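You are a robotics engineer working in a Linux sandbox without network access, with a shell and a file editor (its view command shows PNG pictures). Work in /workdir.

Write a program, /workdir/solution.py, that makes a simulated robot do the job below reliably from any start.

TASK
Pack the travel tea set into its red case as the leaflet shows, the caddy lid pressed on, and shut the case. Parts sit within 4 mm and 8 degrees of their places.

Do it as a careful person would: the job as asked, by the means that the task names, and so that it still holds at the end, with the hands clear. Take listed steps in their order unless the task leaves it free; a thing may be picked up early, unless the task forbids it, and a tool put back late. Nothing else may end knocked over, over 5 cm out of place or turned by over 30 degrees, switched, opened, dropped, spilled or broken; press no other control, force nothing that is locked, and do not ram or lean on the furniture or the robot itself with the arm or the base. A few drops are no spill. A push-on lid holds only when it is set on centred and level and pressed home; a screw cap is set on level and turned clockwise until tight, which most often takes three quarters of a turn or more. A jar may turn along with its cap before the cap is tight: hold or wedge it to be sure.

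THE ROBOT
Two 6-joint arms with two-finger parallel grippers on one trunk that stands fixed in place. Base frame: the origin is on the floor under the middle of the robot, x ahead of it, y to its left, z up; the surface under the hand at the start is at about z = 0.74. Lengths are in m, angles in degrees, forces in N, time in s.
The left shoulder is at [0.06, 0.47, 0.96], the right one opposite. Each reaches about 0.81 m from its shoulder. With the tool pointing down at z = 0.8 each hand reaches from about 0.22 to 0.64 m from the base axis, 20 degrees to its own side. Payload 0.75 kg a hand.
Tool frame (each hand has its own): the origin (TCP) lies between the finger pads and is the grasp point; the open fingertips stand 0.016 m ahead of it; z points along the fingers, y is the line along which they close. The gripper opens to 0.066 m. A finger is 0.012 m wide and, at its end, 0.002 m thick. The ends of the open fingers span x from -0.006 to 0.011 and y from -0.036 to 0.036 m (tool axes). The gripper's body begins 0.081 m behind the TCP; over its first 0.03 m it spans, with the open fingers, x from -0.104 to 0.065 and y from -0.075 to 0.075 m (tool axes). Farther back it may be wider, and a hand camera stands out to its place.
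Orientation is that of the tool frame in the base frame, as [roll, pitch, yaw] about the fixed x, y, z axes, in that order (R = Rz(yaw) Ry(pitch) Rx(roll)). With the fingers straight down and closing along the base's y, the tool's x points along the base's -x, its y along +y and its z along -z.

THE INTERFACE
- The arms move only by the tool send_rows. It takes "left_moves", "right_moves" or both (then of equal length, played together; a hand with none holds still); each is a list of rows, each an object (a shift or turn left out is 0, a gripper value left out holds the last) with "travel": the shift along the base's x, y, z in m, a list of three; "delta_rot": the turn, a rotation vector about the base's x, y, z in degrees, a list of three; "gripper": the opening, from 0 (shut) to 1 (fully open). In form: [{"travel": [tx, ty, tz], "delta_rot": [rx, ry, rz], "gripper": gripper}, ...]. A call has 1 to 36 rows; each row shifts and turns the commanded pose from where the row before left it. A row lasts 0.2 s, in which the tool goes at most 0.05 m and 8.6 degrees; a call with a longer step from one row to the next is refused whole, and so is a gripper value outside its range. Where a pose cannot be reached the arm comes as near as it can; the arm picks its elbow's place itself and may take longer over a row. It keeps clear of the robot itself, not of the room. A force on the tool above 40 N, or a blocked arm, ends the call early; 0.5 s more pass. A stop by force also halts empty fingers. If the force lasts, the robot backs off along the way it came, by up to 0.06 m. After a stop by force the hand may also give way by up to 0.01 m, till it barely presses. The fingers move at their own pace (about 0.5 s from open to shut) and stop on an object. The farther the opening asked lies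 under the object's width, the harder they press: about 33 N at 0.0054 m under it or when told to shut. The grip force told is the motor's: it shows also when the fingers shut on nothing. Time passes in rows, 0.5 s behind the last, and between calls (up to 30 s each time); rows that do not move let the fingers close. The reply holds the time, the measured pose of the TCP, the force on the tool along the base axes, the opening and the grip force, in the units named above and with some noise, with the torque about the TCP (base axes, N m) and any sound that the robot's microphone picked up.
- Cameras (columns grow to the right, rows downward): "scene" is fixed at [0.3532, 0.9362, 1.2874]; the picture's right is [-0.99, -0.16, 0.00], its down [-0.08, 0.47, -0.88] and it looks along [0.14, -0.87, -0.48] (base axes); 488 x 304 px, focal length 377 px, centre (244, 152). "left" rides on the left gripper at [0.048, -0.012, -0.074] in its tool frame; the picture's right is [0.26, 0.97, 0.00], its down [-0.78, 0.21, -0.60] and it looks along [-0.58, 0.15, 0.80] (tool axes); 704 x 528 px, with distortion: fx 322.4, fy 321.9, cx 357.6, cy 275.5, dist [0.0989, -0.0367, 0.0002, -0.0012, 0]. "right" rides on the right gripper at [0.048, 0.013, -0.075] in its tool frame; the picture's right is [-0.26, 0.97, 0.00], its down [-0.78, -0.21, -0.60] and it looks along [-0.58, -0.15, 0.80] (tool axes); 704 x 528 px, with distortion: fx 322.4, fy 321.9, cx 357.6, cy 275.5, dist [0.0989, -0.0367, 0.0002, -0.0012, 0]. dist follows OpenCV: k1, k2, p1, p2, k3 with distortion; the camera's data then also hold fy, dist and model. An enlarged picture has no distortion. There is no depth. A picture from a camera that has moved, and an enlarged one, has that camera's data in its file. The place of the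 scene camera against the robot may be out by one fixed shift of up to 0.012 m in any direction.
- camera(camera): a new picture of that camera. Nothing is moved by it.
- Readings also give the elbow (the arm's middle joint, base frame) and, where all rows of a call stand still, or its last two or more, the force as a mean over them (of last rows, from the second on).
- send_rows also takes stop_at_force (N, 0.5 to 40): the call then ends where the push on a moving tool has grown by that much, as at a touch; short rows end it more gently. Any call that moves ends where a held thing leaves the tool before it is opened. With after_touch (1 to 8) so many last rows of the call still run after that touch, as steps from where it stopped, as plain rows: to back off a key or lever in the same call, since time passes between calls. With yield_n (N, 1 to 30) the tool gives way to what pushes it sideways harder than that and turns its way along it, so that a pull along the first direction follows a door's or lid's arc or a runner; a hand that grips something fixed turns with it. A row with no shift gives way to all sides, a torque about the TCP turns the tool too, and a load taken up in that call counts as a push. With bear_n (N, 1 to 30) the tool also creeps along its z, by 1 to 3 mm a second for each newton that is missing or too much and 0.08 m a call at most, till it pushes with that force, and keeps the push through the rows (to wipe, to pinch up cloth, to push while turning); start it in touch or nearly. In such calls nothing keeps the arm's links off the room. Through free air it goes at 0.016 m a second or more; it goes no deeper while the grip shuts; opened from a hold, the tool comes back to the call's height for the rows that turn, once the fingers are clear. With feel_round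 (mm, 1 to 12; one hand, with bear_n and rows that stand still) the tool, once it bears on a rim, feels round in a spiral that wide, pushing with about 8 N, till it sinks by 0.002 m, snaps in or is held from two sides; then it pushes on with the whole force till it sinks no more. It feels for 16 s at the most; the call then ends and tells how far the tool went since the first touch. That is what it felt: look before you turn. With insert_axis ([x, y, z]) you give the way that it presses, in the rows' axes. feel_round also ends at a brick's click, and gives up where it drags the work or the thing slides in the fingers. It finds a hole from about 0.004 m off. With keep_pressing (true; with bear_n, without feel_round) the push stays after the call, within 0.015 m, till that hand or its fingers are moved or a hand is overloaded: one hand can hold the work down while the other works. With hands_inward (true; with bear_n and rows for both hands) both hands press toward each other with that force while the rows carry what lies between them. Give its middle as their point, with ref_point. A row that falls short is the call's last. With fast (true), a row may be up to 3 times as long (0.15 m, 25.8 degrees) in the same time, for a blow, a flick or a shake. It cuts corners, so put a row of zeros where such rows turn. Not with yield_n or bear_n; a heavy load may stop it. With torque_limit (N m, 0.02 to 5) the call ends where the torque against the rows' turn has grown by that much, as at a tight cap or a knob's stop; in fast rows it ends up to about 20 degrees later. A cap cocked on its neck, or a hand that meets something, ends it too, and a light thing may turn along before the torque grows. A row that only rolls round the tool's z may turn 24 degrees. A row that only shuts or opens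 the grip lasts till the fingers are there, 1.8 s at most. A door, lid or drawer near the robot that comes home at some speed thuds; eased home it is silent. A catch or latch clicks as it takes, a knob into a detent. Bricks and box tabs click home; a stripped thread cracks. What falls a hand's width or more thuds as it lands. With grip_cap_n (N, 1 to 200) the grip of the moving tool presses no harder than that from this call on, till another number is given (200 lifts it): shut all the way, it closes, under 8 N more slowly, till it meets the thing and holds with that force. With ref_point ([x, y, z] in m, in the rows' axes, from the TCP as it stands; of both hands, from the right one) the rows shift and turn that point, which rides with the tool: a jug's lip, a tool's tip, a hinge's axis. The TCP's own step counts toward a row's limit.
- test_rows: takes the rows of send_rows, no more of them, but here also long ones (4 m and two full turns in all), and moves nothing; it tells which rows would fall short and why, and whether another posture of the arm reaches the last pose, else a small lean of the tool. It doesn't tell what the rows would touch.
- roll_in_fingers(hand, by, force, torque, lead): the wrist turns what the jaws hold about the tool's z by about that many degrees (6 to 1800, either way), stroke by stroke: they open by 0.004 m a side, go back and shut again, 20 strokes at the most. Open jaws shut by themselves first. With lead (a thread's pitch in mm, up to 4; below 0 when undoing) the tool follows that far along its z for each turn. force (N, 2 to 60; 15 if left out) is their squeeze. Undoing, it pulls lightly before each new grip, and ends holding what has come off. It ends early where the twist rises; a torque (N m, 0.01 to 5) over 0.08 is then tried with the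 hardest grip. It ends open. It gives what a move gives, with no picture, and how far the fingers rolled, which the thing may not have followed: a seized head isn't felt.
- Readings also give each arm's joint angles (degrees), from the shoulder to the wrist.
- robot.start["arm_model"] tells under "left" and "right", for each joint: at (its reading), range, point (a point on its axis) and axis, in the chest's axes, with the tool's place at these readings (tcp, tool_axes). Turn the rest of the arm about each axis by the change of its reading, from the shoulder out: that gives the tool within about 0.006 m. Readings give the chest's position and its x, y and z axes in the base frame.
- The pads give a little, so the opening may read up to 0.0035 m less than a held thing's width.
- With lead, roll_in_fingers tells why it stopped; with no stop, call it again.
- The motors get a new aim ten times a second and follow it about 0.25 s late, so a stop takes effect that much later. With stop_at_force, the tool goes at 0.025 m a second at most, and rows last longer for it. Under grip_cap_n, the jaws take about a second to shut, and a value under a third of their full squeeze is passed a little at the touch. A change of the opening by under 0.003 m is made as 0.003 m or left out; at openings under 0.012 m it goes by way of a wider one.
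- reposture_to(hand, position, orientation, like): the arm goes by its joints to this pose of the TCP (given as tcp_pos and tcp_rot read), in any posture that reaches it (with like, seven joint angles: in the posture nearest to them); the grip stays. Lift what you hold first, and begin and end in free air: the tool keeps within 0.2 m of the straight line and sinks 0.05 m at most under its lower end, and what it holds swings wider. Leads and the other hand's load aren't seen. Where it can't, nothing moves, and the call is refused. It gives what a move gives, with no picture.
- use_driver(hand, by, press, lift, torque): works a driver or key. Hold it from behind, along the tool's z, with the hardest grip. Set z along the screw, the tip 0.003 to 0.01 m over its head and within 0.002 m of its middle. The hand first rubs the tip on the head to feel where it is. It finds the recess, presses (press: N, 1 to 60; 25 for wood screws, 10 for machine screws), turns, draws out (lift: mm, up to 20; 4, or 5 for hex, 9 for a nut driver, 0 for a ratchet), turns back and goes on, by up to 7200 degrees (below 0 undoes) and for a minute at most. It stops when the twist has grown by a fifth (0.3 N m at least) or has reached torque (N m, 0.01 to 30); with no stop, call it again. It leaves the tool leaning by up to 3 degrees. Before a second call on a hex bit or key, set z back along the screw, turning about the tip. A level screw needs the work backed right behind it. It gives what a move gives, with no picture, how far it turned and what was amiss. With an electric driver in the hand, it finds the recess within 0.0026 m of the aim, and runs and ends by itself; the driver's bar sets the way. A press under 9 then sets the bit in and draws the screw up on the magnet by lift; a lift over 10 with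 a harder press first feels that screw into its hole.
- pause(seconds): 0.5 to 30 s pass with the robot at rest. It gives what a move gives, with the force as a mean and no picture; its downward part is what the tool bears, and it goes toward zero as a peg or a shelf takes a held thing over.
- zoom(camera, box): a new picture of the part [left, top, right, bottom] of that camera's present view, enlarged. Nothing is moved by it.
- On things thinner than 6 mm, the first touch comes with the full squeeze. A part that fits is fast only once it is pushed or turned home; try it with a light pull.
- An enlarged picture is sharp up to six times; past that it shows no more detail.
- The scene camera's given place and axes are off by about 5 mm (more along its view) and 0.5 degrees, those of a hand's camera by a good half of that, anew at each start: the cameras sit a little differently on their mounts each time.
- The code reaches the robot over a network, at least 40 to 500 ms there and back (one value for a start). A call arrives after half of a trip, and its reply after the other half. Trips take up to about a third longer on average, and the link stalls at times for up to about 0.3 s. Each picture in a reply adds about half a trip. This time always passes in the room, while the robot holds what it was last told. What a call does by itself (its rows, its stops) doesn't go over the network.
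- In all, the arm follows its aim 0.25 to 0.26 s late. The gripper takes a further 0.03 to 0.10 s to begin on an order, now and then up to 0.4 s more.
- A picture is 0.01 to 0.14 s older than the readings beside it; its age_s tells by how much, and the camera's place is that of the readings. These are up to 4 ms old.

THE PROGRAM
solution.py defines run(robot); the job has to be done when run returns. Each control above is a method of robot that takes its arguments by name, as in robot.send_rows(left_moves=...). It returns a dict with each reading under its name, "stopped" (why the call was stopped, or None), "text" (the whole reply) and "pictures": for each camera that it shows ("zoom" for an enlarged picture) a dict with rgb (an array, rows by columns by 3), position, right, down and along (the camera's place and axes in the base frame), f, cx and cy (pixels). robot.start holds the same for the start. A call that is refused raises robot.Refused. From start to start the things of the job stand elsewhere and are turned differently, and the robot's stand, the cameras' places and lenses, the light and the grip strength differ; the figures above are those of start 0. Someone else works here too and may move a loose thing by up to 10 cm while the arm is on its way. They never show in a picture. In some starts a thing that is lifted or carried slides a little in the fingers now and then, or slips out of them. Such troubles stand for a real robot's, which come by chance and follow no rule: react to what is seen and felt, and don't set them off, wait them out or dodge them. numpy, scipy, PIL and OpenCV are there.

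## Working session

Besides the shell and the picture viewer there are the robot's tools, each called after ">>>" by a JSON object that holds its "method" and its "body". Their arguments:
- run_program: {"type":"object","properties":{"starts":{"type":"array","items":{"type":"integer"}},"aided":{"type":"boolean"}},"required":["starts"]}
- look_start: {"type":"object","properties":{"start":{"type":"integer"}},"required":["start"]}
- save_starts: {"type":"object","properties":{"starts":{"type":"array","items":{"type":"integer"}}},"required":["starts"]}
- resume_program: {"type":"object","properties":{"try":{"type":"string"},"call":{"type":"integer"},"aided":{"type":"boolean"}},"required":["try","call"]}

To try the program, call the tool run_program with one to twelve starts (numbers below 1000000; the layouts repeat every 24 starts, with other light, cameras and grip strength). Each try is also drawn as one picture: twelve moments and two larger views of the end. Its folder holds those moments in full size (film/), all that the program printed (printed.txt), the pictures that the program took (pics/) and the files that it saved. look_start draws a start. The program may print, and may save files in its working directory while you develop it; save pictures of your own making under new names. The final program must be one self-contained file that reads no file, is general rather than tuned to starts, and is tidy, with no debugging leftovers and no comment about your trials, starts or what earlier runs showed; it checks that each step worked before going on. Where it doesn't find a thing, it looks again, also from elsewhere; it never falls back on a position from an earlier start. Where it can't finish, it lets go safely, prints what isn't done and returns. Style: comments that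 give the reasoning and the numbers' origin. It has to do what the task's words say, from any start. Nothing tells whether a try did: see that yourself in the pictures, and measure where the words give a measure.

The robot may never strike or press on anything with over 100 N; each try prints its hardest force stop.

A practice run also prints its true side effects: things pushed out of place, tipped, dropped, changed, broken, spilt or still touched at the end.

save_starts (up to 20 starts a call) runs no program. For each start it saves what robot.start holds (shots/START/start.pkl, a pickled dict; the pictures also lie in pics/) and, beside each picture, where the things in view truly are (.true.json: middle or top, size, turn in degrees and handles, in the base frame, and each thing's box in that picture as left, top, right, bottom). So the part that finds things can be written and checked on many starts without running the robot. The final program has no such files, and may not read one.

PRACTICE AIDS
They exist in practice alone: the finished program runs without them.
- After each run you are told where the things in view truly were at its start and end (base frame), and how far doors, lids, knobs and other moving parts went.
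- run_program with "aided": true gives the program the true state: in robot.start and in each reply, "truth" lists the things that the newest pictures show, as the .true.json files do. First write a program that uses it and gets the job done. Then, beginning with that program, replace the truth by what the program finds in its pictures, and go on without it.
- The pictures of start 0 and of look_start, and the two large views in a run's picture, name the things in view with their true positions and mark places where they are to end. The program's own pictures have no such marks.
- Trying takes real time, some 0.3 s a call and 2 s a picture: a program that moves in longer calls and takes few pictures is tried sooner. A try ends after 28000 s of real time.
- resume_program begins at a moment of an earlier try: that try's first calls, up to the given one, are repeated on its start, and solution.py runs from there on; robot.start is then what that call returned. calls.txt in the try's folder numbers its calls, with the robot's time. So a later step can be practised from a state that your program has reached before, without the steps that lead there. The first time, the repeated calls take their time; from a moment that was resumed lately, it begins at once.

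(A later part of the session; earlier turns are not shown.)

```bash
cd /workdir && wc -l src/*.py dev/*.py | tail -70
```

```text
    64 dev/devhead.py
    78 dev/fit0.py
    32 dev/kin0.py
    18 dev/lag.py
    34 dev/layouts.py
  1839 dev/lib.py
    15 dev/mont.py
    12 dev/plot.py
    41 dev/replay.py
    15 dev/show.py
     8 dev/sub.py
    11 dev/t1.py
    33 dev/t10.py
    49 dev/t11.py
     9 dev/t12.py
    12 dev/t13.py
     8 dev/t14.py
     5 dev/t15.py
    12 dev/t16.py
    14 dev/t17.py
     9 dev/t18.py
    20 dev/t19.py
    19 dev/t2.py
    24 dev/t20.py
    18 dev/t21.py
    33 dev/t22.py
    26 dev/t23.py
    17 dev/t24.py
     4 dev/t25.py
    15 dev/t26.py
    23 dev/t27.py
    22 dev/t28.py
    22 dev/t29.py
    34 dev/t3.py
    18 dev/t30.py
    15 dev/t31.py
    11 dev/t32.py
    25 dev/t33.py
     7 dev/t34.py
    20 dev/t35.py
     8 dev/t36.py
    21 dev/t37.py
     6 dev/t4.py
    39 dev/t40.py
    46 dev/t41.py
    14 dev/t42.py
    12 dev/t43.py
    14 dev/t44.py
    25 dev/t45.py
    32 dev/t46.py
    36 dev/t47.py
    12 dev/t48.py
    38 dev/t5.py
    50 dev/t6.py
    36 dev/t7.py
    19 dev/t8.py
    17 dev/t9.py
    10 dev/tq.py
    22 dev/x1.py
     9 dev/x10.py
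    33 dev/x11.py
    16 dev/x2.py
    17 dev/x3.py
    12 dev/x4.py
    15 dev/x5.py
    10 dev/x6.py
    12 dev/x7.py
    19 dev/x8.py
     8 dev/x9.py
  5110 total
```

```bash
cd /workdir && cat src/10_geometry.py src/20_things.py
```

```text
"""Packs the travel tea set into its case in the leaflet's order and shuts the case.

The arms' readings are several degrees off, while the seats leave about 1 mm of
play. So each arm first calibrates itself on the case's foam, whose cut-outs make
a good target. Parts are found by their colour and their rims, and each is seen
again just before it is gripped, in the fingers above its seat, and once released.

Lengths are in m and angles in radians. A pose is a 4 x 4 matrix in the base frame.
"""
import contextlib
import functools

import cv2
import numpy as np
from scipy.optimize import least_squares
from scipy.spatial.transform import Rotation

MM = 0.001
DEG = np.pi / 180
TABLE = 0.74
UP = np.array([0.0, 0.0, 1.0])


class Trouble(Exception):
    """A step did not work; the caller looks again and decides how to go on."""


# ---------------------------------------------------------------- poses

def turn(axis, angle):
    """Rotation matrices about the axis 'x', 'y' or 'z', for one angle or many."""
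    angle = np.asarray(angle, float)
    k = 'xyz'.index(axis)
    i, j = (k + 1) % 3, (k + 2) % 3
    matrix = np.zeros(angle.shape + (3, 3))
    matrix[..., k, k] = 1
    matrix[..., i, i] = matrix[..., j, j] = np.cos(angle)
    matrix[..., j, i] = np.sin(angle)
    matrix[..., i, j] = -np.sin(angle)
    return matrix


def frame(place=(0, 0, 0), rotation=np.eye(3)):
    """Poses from places and rotation matrices."""
    place = np.asarray(place, float)
    pose = np.zeros(np.broadcast_shapes(place.shape[:-1], rotation.shape[:-2]) + (4, 4))
    pose[..., :3, :3], pose[..., :3, 3], pose[..., 3, 3] = rotation, place, 1
    return pose


def upright(place, yaw=0.0):
    return frame(place, turn('z', yaw))


def yaw_of(pose):
    return np.arctan2(pose[..., 1, 0], pose[..., 0, 0])


def tilt_of(pose):
    return np.arccos(np.clip(pose[2, 2], -1, 1))


def wrap(angle, period=2 * np.pi):
    return (angle + period / 2) % period - period / 2


def norm(vectors):
    return np.sqrt(np.sum(np.square(vectors), axis=-1))


def inverse(pose):
    back = np.swapaxes(pose[..., :3, :3], -1, -2)
    return frame(-(back @ pose[..., :3, 3:])[..., 0], back)


def carry(pose, points):
    """Points (n x 3) given in a pose's frame, in the frame that the pose is given in."""
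    return points @ np.swapaxes(pose[..., :3, :3], -1, -2) + pose[..., None, :3, 3]


def shifted(pose, by):
    return frame(by) @ pose


def small_move(six):
    """Poses from a shift and a rotation vector."""
    six = np.asarray(six, float)
    return frame(six[..., :3], Rotation.from_rotvec(six[..., 3:]).as_matrix())


def as_six(pose):
    return np.concatenate([pose[..., :3, 3], Rotation.from_matrix(pose[..., :3, :3]).as_rotvec()], -1)


def straight(start, end, step):
    """Poses from after start up to end, evenly spaced; a turn counts by a lever of 0.2 m."""
    six = as_six(inverse(start) @ end)
    count = int(max(norm(six[:3]), 0.2 * norm(six[3:])) / step) + 1
    return start @ small_move(np.outer(np.arange(1, count + 1) / count, six))


def grid(*axes):
    """Every combination of the given values, one to a row."""
    return np.stack(np.meshgrid(*axes, indexing='ij'), -1).reshape(-1, len(axes)).astype(float)


def span(half, step):
    """Values from -half to half, zero among them."""
    count = int(round(half / step))
    return np.arange(-count, count + 1) * step


# ---------------------------------------------------------------- solids

class Solid:
    """A box, or a cylinder about its z axis, given by its middle's pose and half sizes."""

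    def __init__(self, pose, half, is_round=False):
        self.pose, self.half, self.is_round = pose, np.asarray(half, float), is_round

    @classmethod
    def between(cls, pose, low, high, is_round=False):
        low, high = np.array(low, float), np.array(high, float)
        return cls(pose @ frame((low + high) / 2), (high - low) / 2, is_round)

    def local(self, points):
        return (points - self.pose[:3, 3]) @ self.pose[:3, :3]

    def distance(self, points):
        """Distance to the surface, below zero inside."""
        inner = np.abs(self.local(points))
        if self.is_round:
            over = [np.hypot(inner[..., 0], inner[..., 1]) - self.half[0], inner[..., 2] - self.half[2]]
        else:
            over = [inner[..., k] - self.half[k] for k in range(3)]
        return np.sqrt(sum(np.maximum(o, 0) ** 2 for o in over)) + np.minimum(np.maximum.reduce(over), 0)

    def corners(self):
        if not self.is_round:
            return carry(self.pose, grid((-1, 1), (-1, 1), (-1, 1)) * self.half)
        angle, side = grid(np.arange(16) * np.pi / 8, (-1, 1)).T
        return carry(self.pose, np.c_[np.cos(angle), np.sin(angle), side] * self.half)

    def hides(self, eye, points):
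        """Whether the solid's box stands between the eye and each point."""
        start = self.local(eye)
        way = self.local(points) - start + 1e-9
        first, second = (-self.half - start) / way, (self.half - start) / way
        enter, leave = np.minimum(first, second).max(-1), np.maximum(first, second).min(-1)
        return (enter < leave) & (enter < 1) & (leave > 0)


# An outline is an array of edge samples: n x (point, direction along the edge, facing) x 3.
# An edge is only looked for from the side that it faces.

def circle(radius, z, at=(0, 0), overhang=None, count=48):
    """A level circle: a rim seen from above, or a line round a wall that overhangs it by that slope."""
    angle = np.arange(count) * 2 * np.pi / count
    out = np.c_[np.cos(angle), np.sin(angle), 0 * angle]
    facing = np.tile(UP, (count, 1)) if overhang is None else out - (overhang + 0.05) * UP
    return np.stack([radius * out + [*at, z], np.cross(UP, out), facing], 1)


def moved(outline, pose):
    return outline @ pose[:3, :3].T + np.outer((1, 0, 0), pose[:3, 3])


def line(start, end, step=4 * MM, facing=UP):
    start, end = np.array(start, float), np.array(end, float)
    count = max(int(norm(end - start) / step), 3)
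    points = start + (np.arange(count)[:, None] + 0.5) / count * (end - start)
    along = (end - start) / norm(end - start)
    return np.stack([points, np.tile(along, (count, 1)), np.tile(facing, (count, 1))], 1)


def rectangle(at, half, z, step, trim):
    """A level rectangle, run anticlockwise like a circle, without its corners."""
    signs = np.array([(-1, -1), (1, -1), (1, 1), (-1, 1), (-1, -1)])
    corners = np.c_[np.array(at) + signs * half, np.full(5, z)]
    sides = []
    for start, end in zip(corners, corners[1:]):
        cut = trim * (end - start) / norm(end - start)
        sides.append(line(start + cut, end - cut, step))
    return np.concatenate(sides)


# ---------------------------------------------------------------- the tea set
# All sizes were measured in enlarged pictures. The case's frame lies in the middle of the
# foam's top, x to the right as the leaflet draws it and y toward the hinge.

FOAM_TOP = TABLE + 30 * MM
FOAM_HALF = np.array([150, 105]) * MM
CASE_HALF = np.array([158, 113]) * MM
HINGE = np.array([0, 114, 2]) * MM
LID_DEPTH = 82 * MM
LID_OPEN = 102 * DEG
HANDLE = np.array([0, -253, 27]) * MM       # the middle of its bar, from the hinge, lid shut

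# Round holes as x, y, radius; slots as x, y, half length, half width.
HOLES = {name: np.array(size) * MM for name, size in {
    'teapot': (-98, 57.7, 28.25), 'jug': (-6, 57.7, 27.5), 'caddy': (84, 57.7, 25.7),
    'cup 1': (-108, -64.5, 24), 'cup 2': (-36, -64.5, 24),
    'cup 3': (36, -64.5, 24), 'cup 4': (108, -64.5, 24)}.items()}
SLOTS = {name: np.array(size) * MM for name, size in {
    'tongs': (-58, -4.4, 71.1, 9.05), 'scoop': (90, -4.4, 43.6, 15.05)}.items()}


def foam_outline():
    """The foam's edges, each run so that the bright foam lies to its right."""
    border = rectangle((0, 0), FOAM_HALF, 0, 12 * MM, 12 * MM)
    border[:, 1] *= -1
    return np.concatenate([circle(hole[2], 0, hole[:2], count=32) for hole in HOLES.values()]
                          + [rectangle(slot[:2], slot[2:4], 0, 6 * MM, 2 * MM) for slot in SLOTS.values()]
                          + [border])


FOAM_OUTLINE = foam_outline()


def lid_pose(case, angle):
    return case @ frame(HINGE, turn('x', -angle))


def case_solids(case, angle=LID_OPEN):
    """The tray, then the hollow lid: four walls, its padded top and the handle."""
    x, y, wall, pad = CASE_HALF[0], -2 * CASE_HALF[1] - MM, 8 * MM, 58 * MM
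    pieces = [((-x, y, 0), (wall - x, 0, LID_DEPTH)), ((x - wall, y, 0), (x, 0, LID_DEPTH)),
              ((-x, y, 0), (x, y + wall, LID_DEPTH)), ((-x, -wall, 0), (x, 0, LID_DEPTH)),
              ((-x, y, pad), (x, 0, LID_DEPTH)),
              (HANDLE - np.array([46, 5, 5]) * MM, HANDLE + np.array([46, 27, 5]) * MM)]
    tray = Solid.between(case, (*-CASE_HALF, TABLE - FOAM_TOP), (*CASE_HALF, HINGE[2]))
    return [tray] + [Solid.between(lid_pose(case, angle), *piece) for piece in pieces]


# Each part's hue: the logarithms of red and of blue over green, with the foam taken as white.
HUES = {'tongs': (0.13, -0.2), 'scoop': (0.15, -0.3), 'teapot': (0.34, 0), 'basket': (-0.04, 0.16),
        'teapot lid': (0.27, 0.05), 'jug': (-0.02, 0.1), 'strainer': (0.18, -0.39), 'caddy': (-0.24, 0.02),
        'stopper': (-0.03, 0.17), 'caddy lid': (-0.19, -0.01), 'cup': (-0.23, 0.02)}

# The leaflet, an A3 sheet, leans back from its frame's x axis: half its width, its upper edge's y and z.
LEAFLET = np.array([210, 139, 263]) * MM


def leaflet_solid(pose):
    """The sheet with 1 cm to spare, and the room behind it."""
    sheet = pose @ frame((0, 0, 0), turn('x', np.arctan2(LEAFLET[2], LEAFLET[1])))
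    return Solid.between(sheet, (-LEAFLET[0] - 0.01, -0.01, -0.15), (LEAFLET[0] + 0.01, norm(LEAFLET[1:]) + 0.01, 0.005))


class Part:
    """A part of the set. Its frame lies in the middle of its foot, turned like the case's once packed.

    Sizes are given in mm. shape lists stacked cylinders as (radius, top), or one bar as (half
    length, half width, top). rings lists circles as (radius, z) or (radius, z, overhang). grip
    is the fingertips' height and the width there. The part goes on the one below, or in the foam,
    with its foot at the height rise; it is then sunk into that by depth, with that much play.
    """

    def __init__(self, name, shape, rings, grip, depth, play, below=None, rise=None, extra=()):
        self.name, self.kind, self.below = name, name.rstrip(' 1234'), below
        self.shape = np.array(shape) * MM
        self.is_bar = self.shape.shape[1] == 3
        self.height, self.radius = self.shape[-1, -1], self.shape[:, 0].max()
        self.grip_z, self.width = np.array(grip) * MM
        self.depth, self.play = depth * MM, play * MM
        self.rims = [np.array(ring) * MM for ring in rings if len(ring) == 2]
        self.outline = np.concatenate([circle(ring[0] * MM, ring[1] * MM, (0, 0), *ring[2:]) for ring in rings]
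                                      + list(extra))
        self.spout = None                   # its outline, if there is one
        self.period = 0.0                   # the least turn that leaves it looking the same
        self.balance = 0.0                  # where along x its weight is centred
        self.offset = frame((0, 0, rise * MM) if below else (*{**HOLES, **SLOTS}[name][:2], -self.depth))
        self.push = 0                       # the force, in N, with which it is pressed in at the most
        self.pose = None                    # None while it isn't known
        self.lost_at = None                 # where it was last, if it has gone from there
        self.packed = False

    def solids(self, pose=None):
        pose = self.pose if pose is None else pose
        feet = np.r_[0, self.shape[:-1, -1]]
        solids = [Solid.between(pose, (-size[0], -size[-2], foot), (size[0], size[-2], size[-1]), not self.is_bar)
                  for size, foot in zip(self.shape, feet)]
        if self.spout is not None:
            solids.append(Solid.between(pose, self.spout[:, 0].min(0), self.spout[:, 0].max(0)))
        return solids

    def edges(self, sunk=False):
        """Its outline with the spout; sunk leaves out what its seat covers."""
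        outline = self.outline if self.spout is None else np.r_[self.outline, self.spout]
        return outline[outline[:, 0, 2] >= sunk * self.depth]

    def corners(self, pose):
        return np.concatenate([solid.corners() for solid in self.solids(pose)])

    def seat(self, case):
        """Where it belongs: on the part below as that was last seen, else as the leaflet has it."""
        if self.below is None:
            return case @ self.offset
        return (self.below.pose if self.below.packed else self.below.seat(case)) @ self.offset


def spout_outline(reach, z, slope, length, end_radius, root_radius):
    """A spout toward -y: the end face, and both sides as far as they stand out past the rim."""
    end = frame((0, -reach * MM, z * MM), turn('x', (90 - slope) * DEG))
    sides = [line(*carry(end, np.array([(side * end_radius, 0, 0), (side * root_radius, 0, -length)]) * MM), MM)
             for side in (-1, 1)]
    return np.concatenate([moved(circle(end_radius * MM, 0, count=20), end)] + sides)


def edge(start, end, facing=UP, step=4):
    return line(np.array(start) * MM, np.array(end) * MM, step * MM, facing)


def tongs_outline():
    """Two arms, 3 mm thick and 16 mm tall, joined by a block at the -x end."""
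    edges = [edge((end, -5, 16), (end, 5, 16), step=1) for end in (-70, -50)]
    for side in (-1, 1):
        outward = (0, side, -0.15)
        edges += [edge((-70, side * 8, 16), (70, side * 8, 16)), edge((-50, side * 5, 16), (70, side * 5, 16)),
                  edge((-70, side * 8, 0), (70, side * 8, 0), outward)]
        edges += [edge((end, side * 8, 16), (end, side * 5, 16)) for end in (-70, 70)]
        edges += [edge((end, side * 8, 2), (end, side * 8, 14), outward, 2) for end in (-70, 70)]
    return edges


def scoop_outline():
    """Half a pipe with a 3 mm wall, open upward."""
    edges = [edge((-42.5, y, 16), (42.5, y, 16)) for y in (-14, -11, 11, 14)]
    for end in (-1, 1):
        face = frame(np.array([end * 42.5, 0, 14]) * MM, turn('y', end * np.pi / 2))
        inner, outer = (moved(circle(radius * MM, 0, count=28), face) for radius in (11, 14))
        inner[:, 2] = UP
        edges += [ring[ring[:, 0, 2] < 15 * MM] for ring in (inner, outer)]
    return edges


FIRM = 34                                   # N: push fits and catches take up to 25, the joints' friction some more


def tea_set():
    """The parts, in the leaflet's order."""
    tongs = Part('tongs', [(70, 8, 16)], [], (8, 16), 7, 1.0, extra=tongs_outline())
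    scoop = Part('scoop', [(42.5, 14, 16)], [], (8, 28), 7, 1.0, extra=scoop_outline())
    teapot = Part('teapot', [(27, 16), (30, 56)], [(27.1, 56), (23.5, 56), (25.3, 0, 0.25)], (35, 60), 16, 3)
    basket = Part('basket', [(22, 34), (27, 45)], [(27, 45), (20.4, 45), (26.5, 34, 0), (20, 0, 0.25)],
                  (37, 54), 34, 3, teapot, 22)
    pot_lid = Part('teapot lid', [(26, 10), (8.5, 23.5)], [(26, 9), (8.5, 22.5), (25.8, 7.5, 0)],
                   (14, 16), 7, 1.4, basket, 38)
    jug = Part('jug', [(28, 66)], [(28, 66), (25, 66), (28.1, 46, 0), (28.1, 40, 0), (25, 0, 0.1)], (50, 56), 16, 2)
    strainer = Part('strainer', [(22, 12), (29, 24)], [(29, 24), (26, 24), (28.8, 12.5, 0)], (15, 58), 12, 5, jug, 54)
    caddy = Part('caddy', [(25, 48), (21.5, 60)],
                 [(21.5, 60), (19.4, 60), (25, 48, 0), (25.1, 43, 0), (25.1, 39.7, 0), (25, 0, 0)], (35, 50), 16, 0.7)
    stopper = Part('stopper', [(21.5, 9), (7, 21)], [(21.5, 9), (6, 21), (7, 9, 0), (21.4, 7.5, 0)],
                   (13, 14), 7, 0.6, caddy, 53)
    caddy_lid = Part('caddy lid', [(25, 32)], [(25.2, 30.7), (16, 32), (13, 32), (25.2, 0, 0)], (20, 50), 12, 0.4, caddy, 48)
    cups = [Part(f'cup {k}', [(22, 14), (25, 36)], [(25, 36), (22.5, 36)], (24, 48), 16, 5)
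            for k in (1, 2, 3, 4)]
    teapot.spout = spout_outline(40.5, 56.5, 58, 14, 4, 5)
    jug.spout = spout_outline(34.5, 64, 50, 7, 4.5, 5.6)
    tongs.period = teapot.period = jug.period = 2 * np.pi
    scoop.period = np.pi
    tongs.balance = -11.5 * MM
    stopper.push, caddy_lid.push = 12, FIRM
    return [tongs, scoop, teapot, basket, pot_lid, jug, strainer, caddy, stopper, caddy_lid, *cups]
```

```bash
cd /workdir && cat src/30_arm.py
```

```text
# ---------------------------------------------------------------- the arms
# Link lengths follow from arm_model. The six angles here are: the waist's heading, the upper
# arm's pitch below level, the elbow's bend, the forearm's roll, the wrist's bend and its roll.

UPPER_ARM, FOREARM, WRIST_TO_TCP = 0.3058, 0.3000, 0.1997
FOOT_TO_SHOULDER = 0.127
TOOL_IN_WRIST = np.array([[0.0, 0, 1], [0, 1, 0], [-1, 0, 0]])
DOWN = np.diag([-1.0, 1, -1])
TIP = 16 * MM                               # the fingertips stand this far ahead of the TCP
PAD = np.array([3.9 * MM, 0, TIP])          # the middle between their edges, which are what grips
FULL_OPEN = 66 * MM
STIFFNESS = np.array([45, 260, 220, 80, 37, 10])    # N m per radian: the forces read, over the command's lead

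# The joints' ranges in those angles, less some room for corrections. The elbow and the wrist
# also stay off straight, where a small move of the tool needs a large one of the joints.
JOINT_LOW = np.array([-150, -150, 18, -120, 16, -168]) * DEG
JOINT_HIGH = np.array([150, -9.7, 150, 120, 122, 168]) * DEG

# What calibration finds for an arm, with the spread expected of it: the joints' zeros,
# the shift and tilt of the arm's foot, the shift and turn of the camera on its mount.
ERROR_SPREAD = np.r_[np.array([1.5, 0.7, 0.7, 3, 2, 3]) * DEG,
                     1.5 * MM, 1.5 * MM, 0.5 * MM, 0.4 * DEG, 0.4 * DEG, 0.01 * DEG,
                     [3.5 * MM] * 3, [0.3 * DEG] * 3]


def lags(joints):
    """How far the command leads the joints: to carry the arm, and for friction whichever way they move.

    At the shoulder both grow with the wrist's distance. The figures are means over many moves.
    """
    reach = UPPER_ARM * np.cos(joints[1]) + FOREARM * np.cos(joints[1] + joints[2])
    return np.array([0, -2.4 * reach, -0.7, 0, 0.25, 0]) * DEG, np.array([0.1, 1.7 * reach, 0.35, 0.15, 0.1, 0]) * DEG


def tool_rotation(heading, tilt=0.0, lean=0.0):
    """Fingers down, then swung toward the heading by tilt (about their closing line)."""
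    return turn('z', heading) @ turn('y', -np.asarray(tilt)) @ turn('x', lean) @ DOWN


def finger_corners(opening, side, levels):
    """Corners of one finger's cross-sections, at the given distances behind its tip."""
    levels = np.asarray(levels) * MM
    steps = np.array([0, 56, 66, 74, 90]) * MM

    def taper(*values):
        return np.interp(levels, steps, values) * MM

    xs = taper(-1.2, -21.3, -24, -24, -20), taper(8.9, 27.3, 31, 28, 20)
    ys = taper(0, 3, 3, 3, 3), taper(2.5, 24, 26, 26, 26)
    return np.concatenate([np.c_[x, side * (opening / 2 + y), TIP - levels] for x in xs for y in ys])


def hand_balls(opening):
    """The hand as balls (x, y, z, radius) in the tool's frame, measured in side views."""
    balls = []
    for side in (-1, 1):
        corners = finger_corners(opening, side, (0, 9, 19, 30, 43, 56, 70)).reshape(4, -1, 3)
        points = np.concatenate([*corners, (corners[1] + corners[3]) / 2])
        balls.append(np.c_[points, np.zeros(len(points))])
    rail = grid((-16, 12), span(63, 21), (-87,), (18,))
    housing = grid((-90, -66, -42), (-7, 7), (-118,), (22,))
    others = np.array([(55, 13, -84, 14), (55, -13, -84, 14), (36, 0, -88, 16),
                       (-6, 0, -125, 34), (0, 0, -157, 34), (0, 0, -195, 30)])
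    return np.concatenate(balls + [rail * MM, housing * MM, others * MM])


class Arm:
    """One arm: its calibrated geometry, and moves that allow for the joints' friction."""

    def __init__(self, robot, side):
        self.robot, self.side = robot, side
        self.outward = 1 if side == 'left' else -1
        start = robot.start
        self.shoulder = np.add(start['arm_model'][side]['point'][1], start['chest position'])
        self.errors = np.zeros(len(ERROR_SPREAD))
        self.read(start)
        self.mount = inverse(self.tool) @ camera_pose(start['pictures'][side])
        self.lens = Lens(start['pictures'][side])
        self.white = np.zeros(3)            # the logarithms of the foam's colour in this camera
        self.trim = np.zeros(6)             # what the command's lead was last seen to lack
        self.aim = self.resting(self.joints)    # the commanded pose, as joint angles
        self.held = None                    # the part in the fingers ...
        self.hold = None                    # ... and its pose in the tool's frame
        self.heard = ''                     # the sounds during its moves

    # -- geometry; errors = 0 gives the poses that the robot reads and is commanded in

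    def root(self, errors):
        foot = frame(self.shoulder - FOOT_TO_SHOULDER * UP)
        return foot @ small_move(errors[6:12]) @ frame(FOOT_TO_SHOULDER * UP)

    def links(self, joints, errors):
        """Poses of the forearm, at the elbow, and of the tool."""
        q = np.moveaxis(joints + errors[:6], -1, 0)
        upper = turn('z', q[0]) @ turn('y', q[1])
        forearm = self.root(errors) @ frame(UPPER_ARM * upper[..., 0], upper @ turn('y', q[2]))
        wrist = turn('x', q[3]) @ turn('y', q[4]) @ turn('x', q[5]) @ TOOL_IN_WRIST
        return forearm, forearm @ frame([FOREARM, 0, 0] + WRIST_TO_TCP * wrist[..., 2], wrist)

    def joints_for(self, tool, errors=None):
        """Joint angles, elbow up, for tool poses. Out of reach, the elbow comes out straight."""
        errors = self.errors if errors is None else errors
        tool = inverse(self.root(errors)) @ tool
        x, y, z = np.moveaxis(tool[..., :3, 3] - WRIST_TO_TCP * tool[..., :3, 2], -1, 0)
        far = np.clip(np.sqrt(x * x + y * y + z * z), 0.05, UPPER_ARM + FOREARM - 1e-6)
        waist = np.arctan2(y, x)
        pitch = -np.arctan2(z, np.hypot(x, y)) - np.arccos(
            (UPPER_ARM ** 2 + far ** 2 - FOREARM ** 2) / (2 * UPPER_ARM * far))
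        elbow = np.arccos((far ** 2 - UPPER_ARM ** 2 - FOREARM ** 2) / (2 * UPPER_ARM * FOREARM))
        w = turn('y', -pitch - elbow) @ turn('z', -waist) @ tool[..., :3, :3] @ TOOL_IN_WRIST.T
        return np.stack([waist, pitch, elbow, np.arctan2(w[..., 1, 0], -w[..., 2, 0]),
                         np.arccos(np.clip(w[..., 0, 0], -1, 1)),
                         np.arctan2(w[..., 0, 1], w[..., 0, 2])], -1) - errors[:6]

    def leeway(self, tools):
        """How far the tightest joint stays from its limit; below zero a pose is out of reach."""
        joints = self.joints_for(tools)
        return np.minimum(joints - JOINT_LOW, JOINT_HIGH - joints).min(-1)

    def eye_at(self, joints, errors):
        """The camera's pose: x to the picture's right, y down, z along the view."""
        mount = frame(errors[12:15]) @ self.mount @ small_move(np.r_[0, 0, 0, errors[15:18]])
        return self.links(joints, errors)[1] @ mount

    @property
    def tool(self):
        return self.links(self.joints, self.errors)[1]

    @property
    def eye(self):
        return self.eye_at(self.joints, self.errors)

    def clearance(self, tools, solids, opening, load=None):
        """For each tool pose, the least gap from hand, forearm and load (points) to the solids."""
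        balls = hand_balls(opening)
        if load is not None:
            balls = np.r_[balls, np.c_[load, np.zeros(len(load))]]
        along = grid(np.linspace(0, FOREARM, 11), (0,), (0,))
        forearm = self.links(self.joints_for(tools), self.errors)[0]
        points = np.concatenate([carry(tools, balls[:, :3]), carry(forearm, along)], 1)
        radii = np.r_[balls[:, 3], np.full(len(along), 28 * MM)]
        gaps = np.full(points.shape[:2], 0.05)      # more room than this is of no interest
        sizes = np.broadcast_to(radii, gaps.shape)
        for solid in solids:
            corners = solid.corners()
            near = np.all((points > corners.min(0) - 0.085) & (points < corners.max(0) + 0.085), -1)
            gaps[near] = np.minimum(gaps[near], solid.distance(points[near]) - sizes[near])
        # Only fingers and load may come down to the table.
        body = radii > 0
        return np.minimum(gaps.min(1), (points[:, body, 2] - radii[body]).min(1) - TABLE)

    # -- motion

    def read(self, reply):
        rotation = Rotation.from_euler('xyz', reply[self.side + '_tcp_rot'], degrees=True).as_matrix()
        self.joints = self.joints_for(frame(reply[self.side + '_tcp_pos'], rotation), 0 * self.errors)
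        self.opening = reply[self.side + '_opening']
        self.force = np.array(reply[self.side + '_force'])

    def resting(self, joints):
        """The command under which the joints stay at these angles."""
        return joints + lags(joints)[0] + self.trim

    def send(self, aims, opening=None, pace=1.0, **options):
        """Commands the joint angles in turn."""
        poses = self.links(np.array([self.aim, *aims]), 0 * self.errors)[1]
        rows = []
        for before, after in zip(poses, poses[1:]):
            travel = after[:3, 3] - before[:3, 3]
            swing = Rotation.from_matrix(after[:3, :3] @ before[:3, :3].T).as_rotvec(degrees=True)
            count = int(max(norm(travel) / 0.049, norm(swing) / 8.5) / pace) + 1   # a row's limits
            rows += [{'travel': (travel / count).tolist(), 'delta_rot': (swing / count).tolist()}
                     for _ in range(count)]
        if opening is not None:
            rows[0]['gripper'] = float(np.clip(opening / FULL_OPEN, 0, 1))
        for first in range(0, len(rows), 36):
            try:
                reply = self.robot.send_rows(**{self.side + '_moves': rows[first:first + 36]}, **options)
            except self.robot.Refused as refusal:
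                raise Trouble(f'the {self.side} arm refused a move: {refusal}') from None
            self.read(reply)
            self.heard += ''.join(line for line in reply['text'].splitlines() if line.startswith('heard'))
            if reply['stopped'] or 'out of reach' in reply['text']:
                self.aim = self.resting(self.joints)        # the command stays where the move ended
                raise Trouble(f'the {self.side} arm: {reply["stopped"] or "fell short"}')
        self.aim = np.array(aims[-1])

    def drive(self, path, opening=None, pace=1.0, free=True, **options):
        """Takes the joints through a list of angles; free says that the move ends out of touch.

        Each joint is commanded ahead by its friction's lag. That lead is taken back at the end,
        or the joint would creep on for seconds.
        """
        last, way, aims = self.joints, np.zeros(6), []
        for joints in path:
            moves = np.abs(joints - last) > 0.02 * DEG
            way, last = np.where(moves, np.sign(joints - last), way), np.where(moves, joints, last)
            aims.append(self.resting(joints) + way * lags(joints)[1])
        self.send(aims + [aims[-1], aims[-1], self.resting(path[-1])], opening, pace, **options)
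        if free:
            self.trim = self.trim + np.clip(path[-1] - self.joints, -DEG, DEG)

    def follow(self, tools, opening=None, pace=1.0, free=True, **options):
        self.drive(self.joints_for(np.reshape(tools, (-1, 4, 4))), opening, pace, free, **options)

    def glide(self, tool, step=8 * MM, free=True, **options):
        """Moves in a straight line, by one step in 0.2 s."""
        self.follow(straight(self.tool, tool, step), free=free, **options)

    def place_of(self, point):
        return carry(self.tool, np.array([point]))[0]

    def settle(self, tool, tolerance):
        """Glides to a pose, and on till the fingertips are there."""
        for _ in range(4):
            self.glide(tool)
            if norm(self.place_of(PAD) - carry(tool, PAD[None])[0]) < tolerance:
                break
        if _ > 1: note('settle', _, (self.place_of(PAD) - carry(tool, PAD[None])[0]) / MM)  #DEV

    def nudge(self, by):
        """Shifts the command itself."""
        exact = 0 * self.errors
        self.send([self.joints_for(shifted(self.links(self.aim, exact)[1], by), exact)])

    def lower(self, point, goal, step, slack):
        """Lowers a point of the tool's frame to the goal, steering it sideways after each step.

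        Going one way only, the joints follow to within 1 mm. It ends early once the command has
        gone on by slack without the tool. Returns the height that is left.
        """
        behind = 0.0
        for _ in range(40):
            off = goal - self.place_of(point)
            TRACE.append(off)  #DEV
            if off[2] > -0.4 * MM or behind > slack:
                break
            down = min(step, 0.5 * MM - 0.7 * off[2])
            self.nudge((*np.clip(0.6 * off[:2], -MM, MM), -down))
            sunk = goal[2] - self.place_of(point)[2] - off[2]
            behind = behind + down - sunk if sunk < 0.5 * down else 0.0
        trace()  #DEV
        return -off[2]

    def bear_down(self, joints, force):
        """Commands so far past these joint angles that the fingertips push straight down with that force."""
        tools = self.links(joints + np.r_[np.zeros((1, 6)), 1e-4 * np.eye(6)], self.errors)[1]
        heights = carry(tools, PAD[None])[:, 0, 2]
        self.send([self.resting(joints) + force * (heights[0] - heights[1:]) / 1e-4 / STIFFNESS])

    def relax(self):
        """Takes back whatever the arm presses with."""
        self.send([self.resting(self.joints)])

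    def set_fingers(self, opening, **options):
        self.send([self.aim, self.aim], opening, **options)
```

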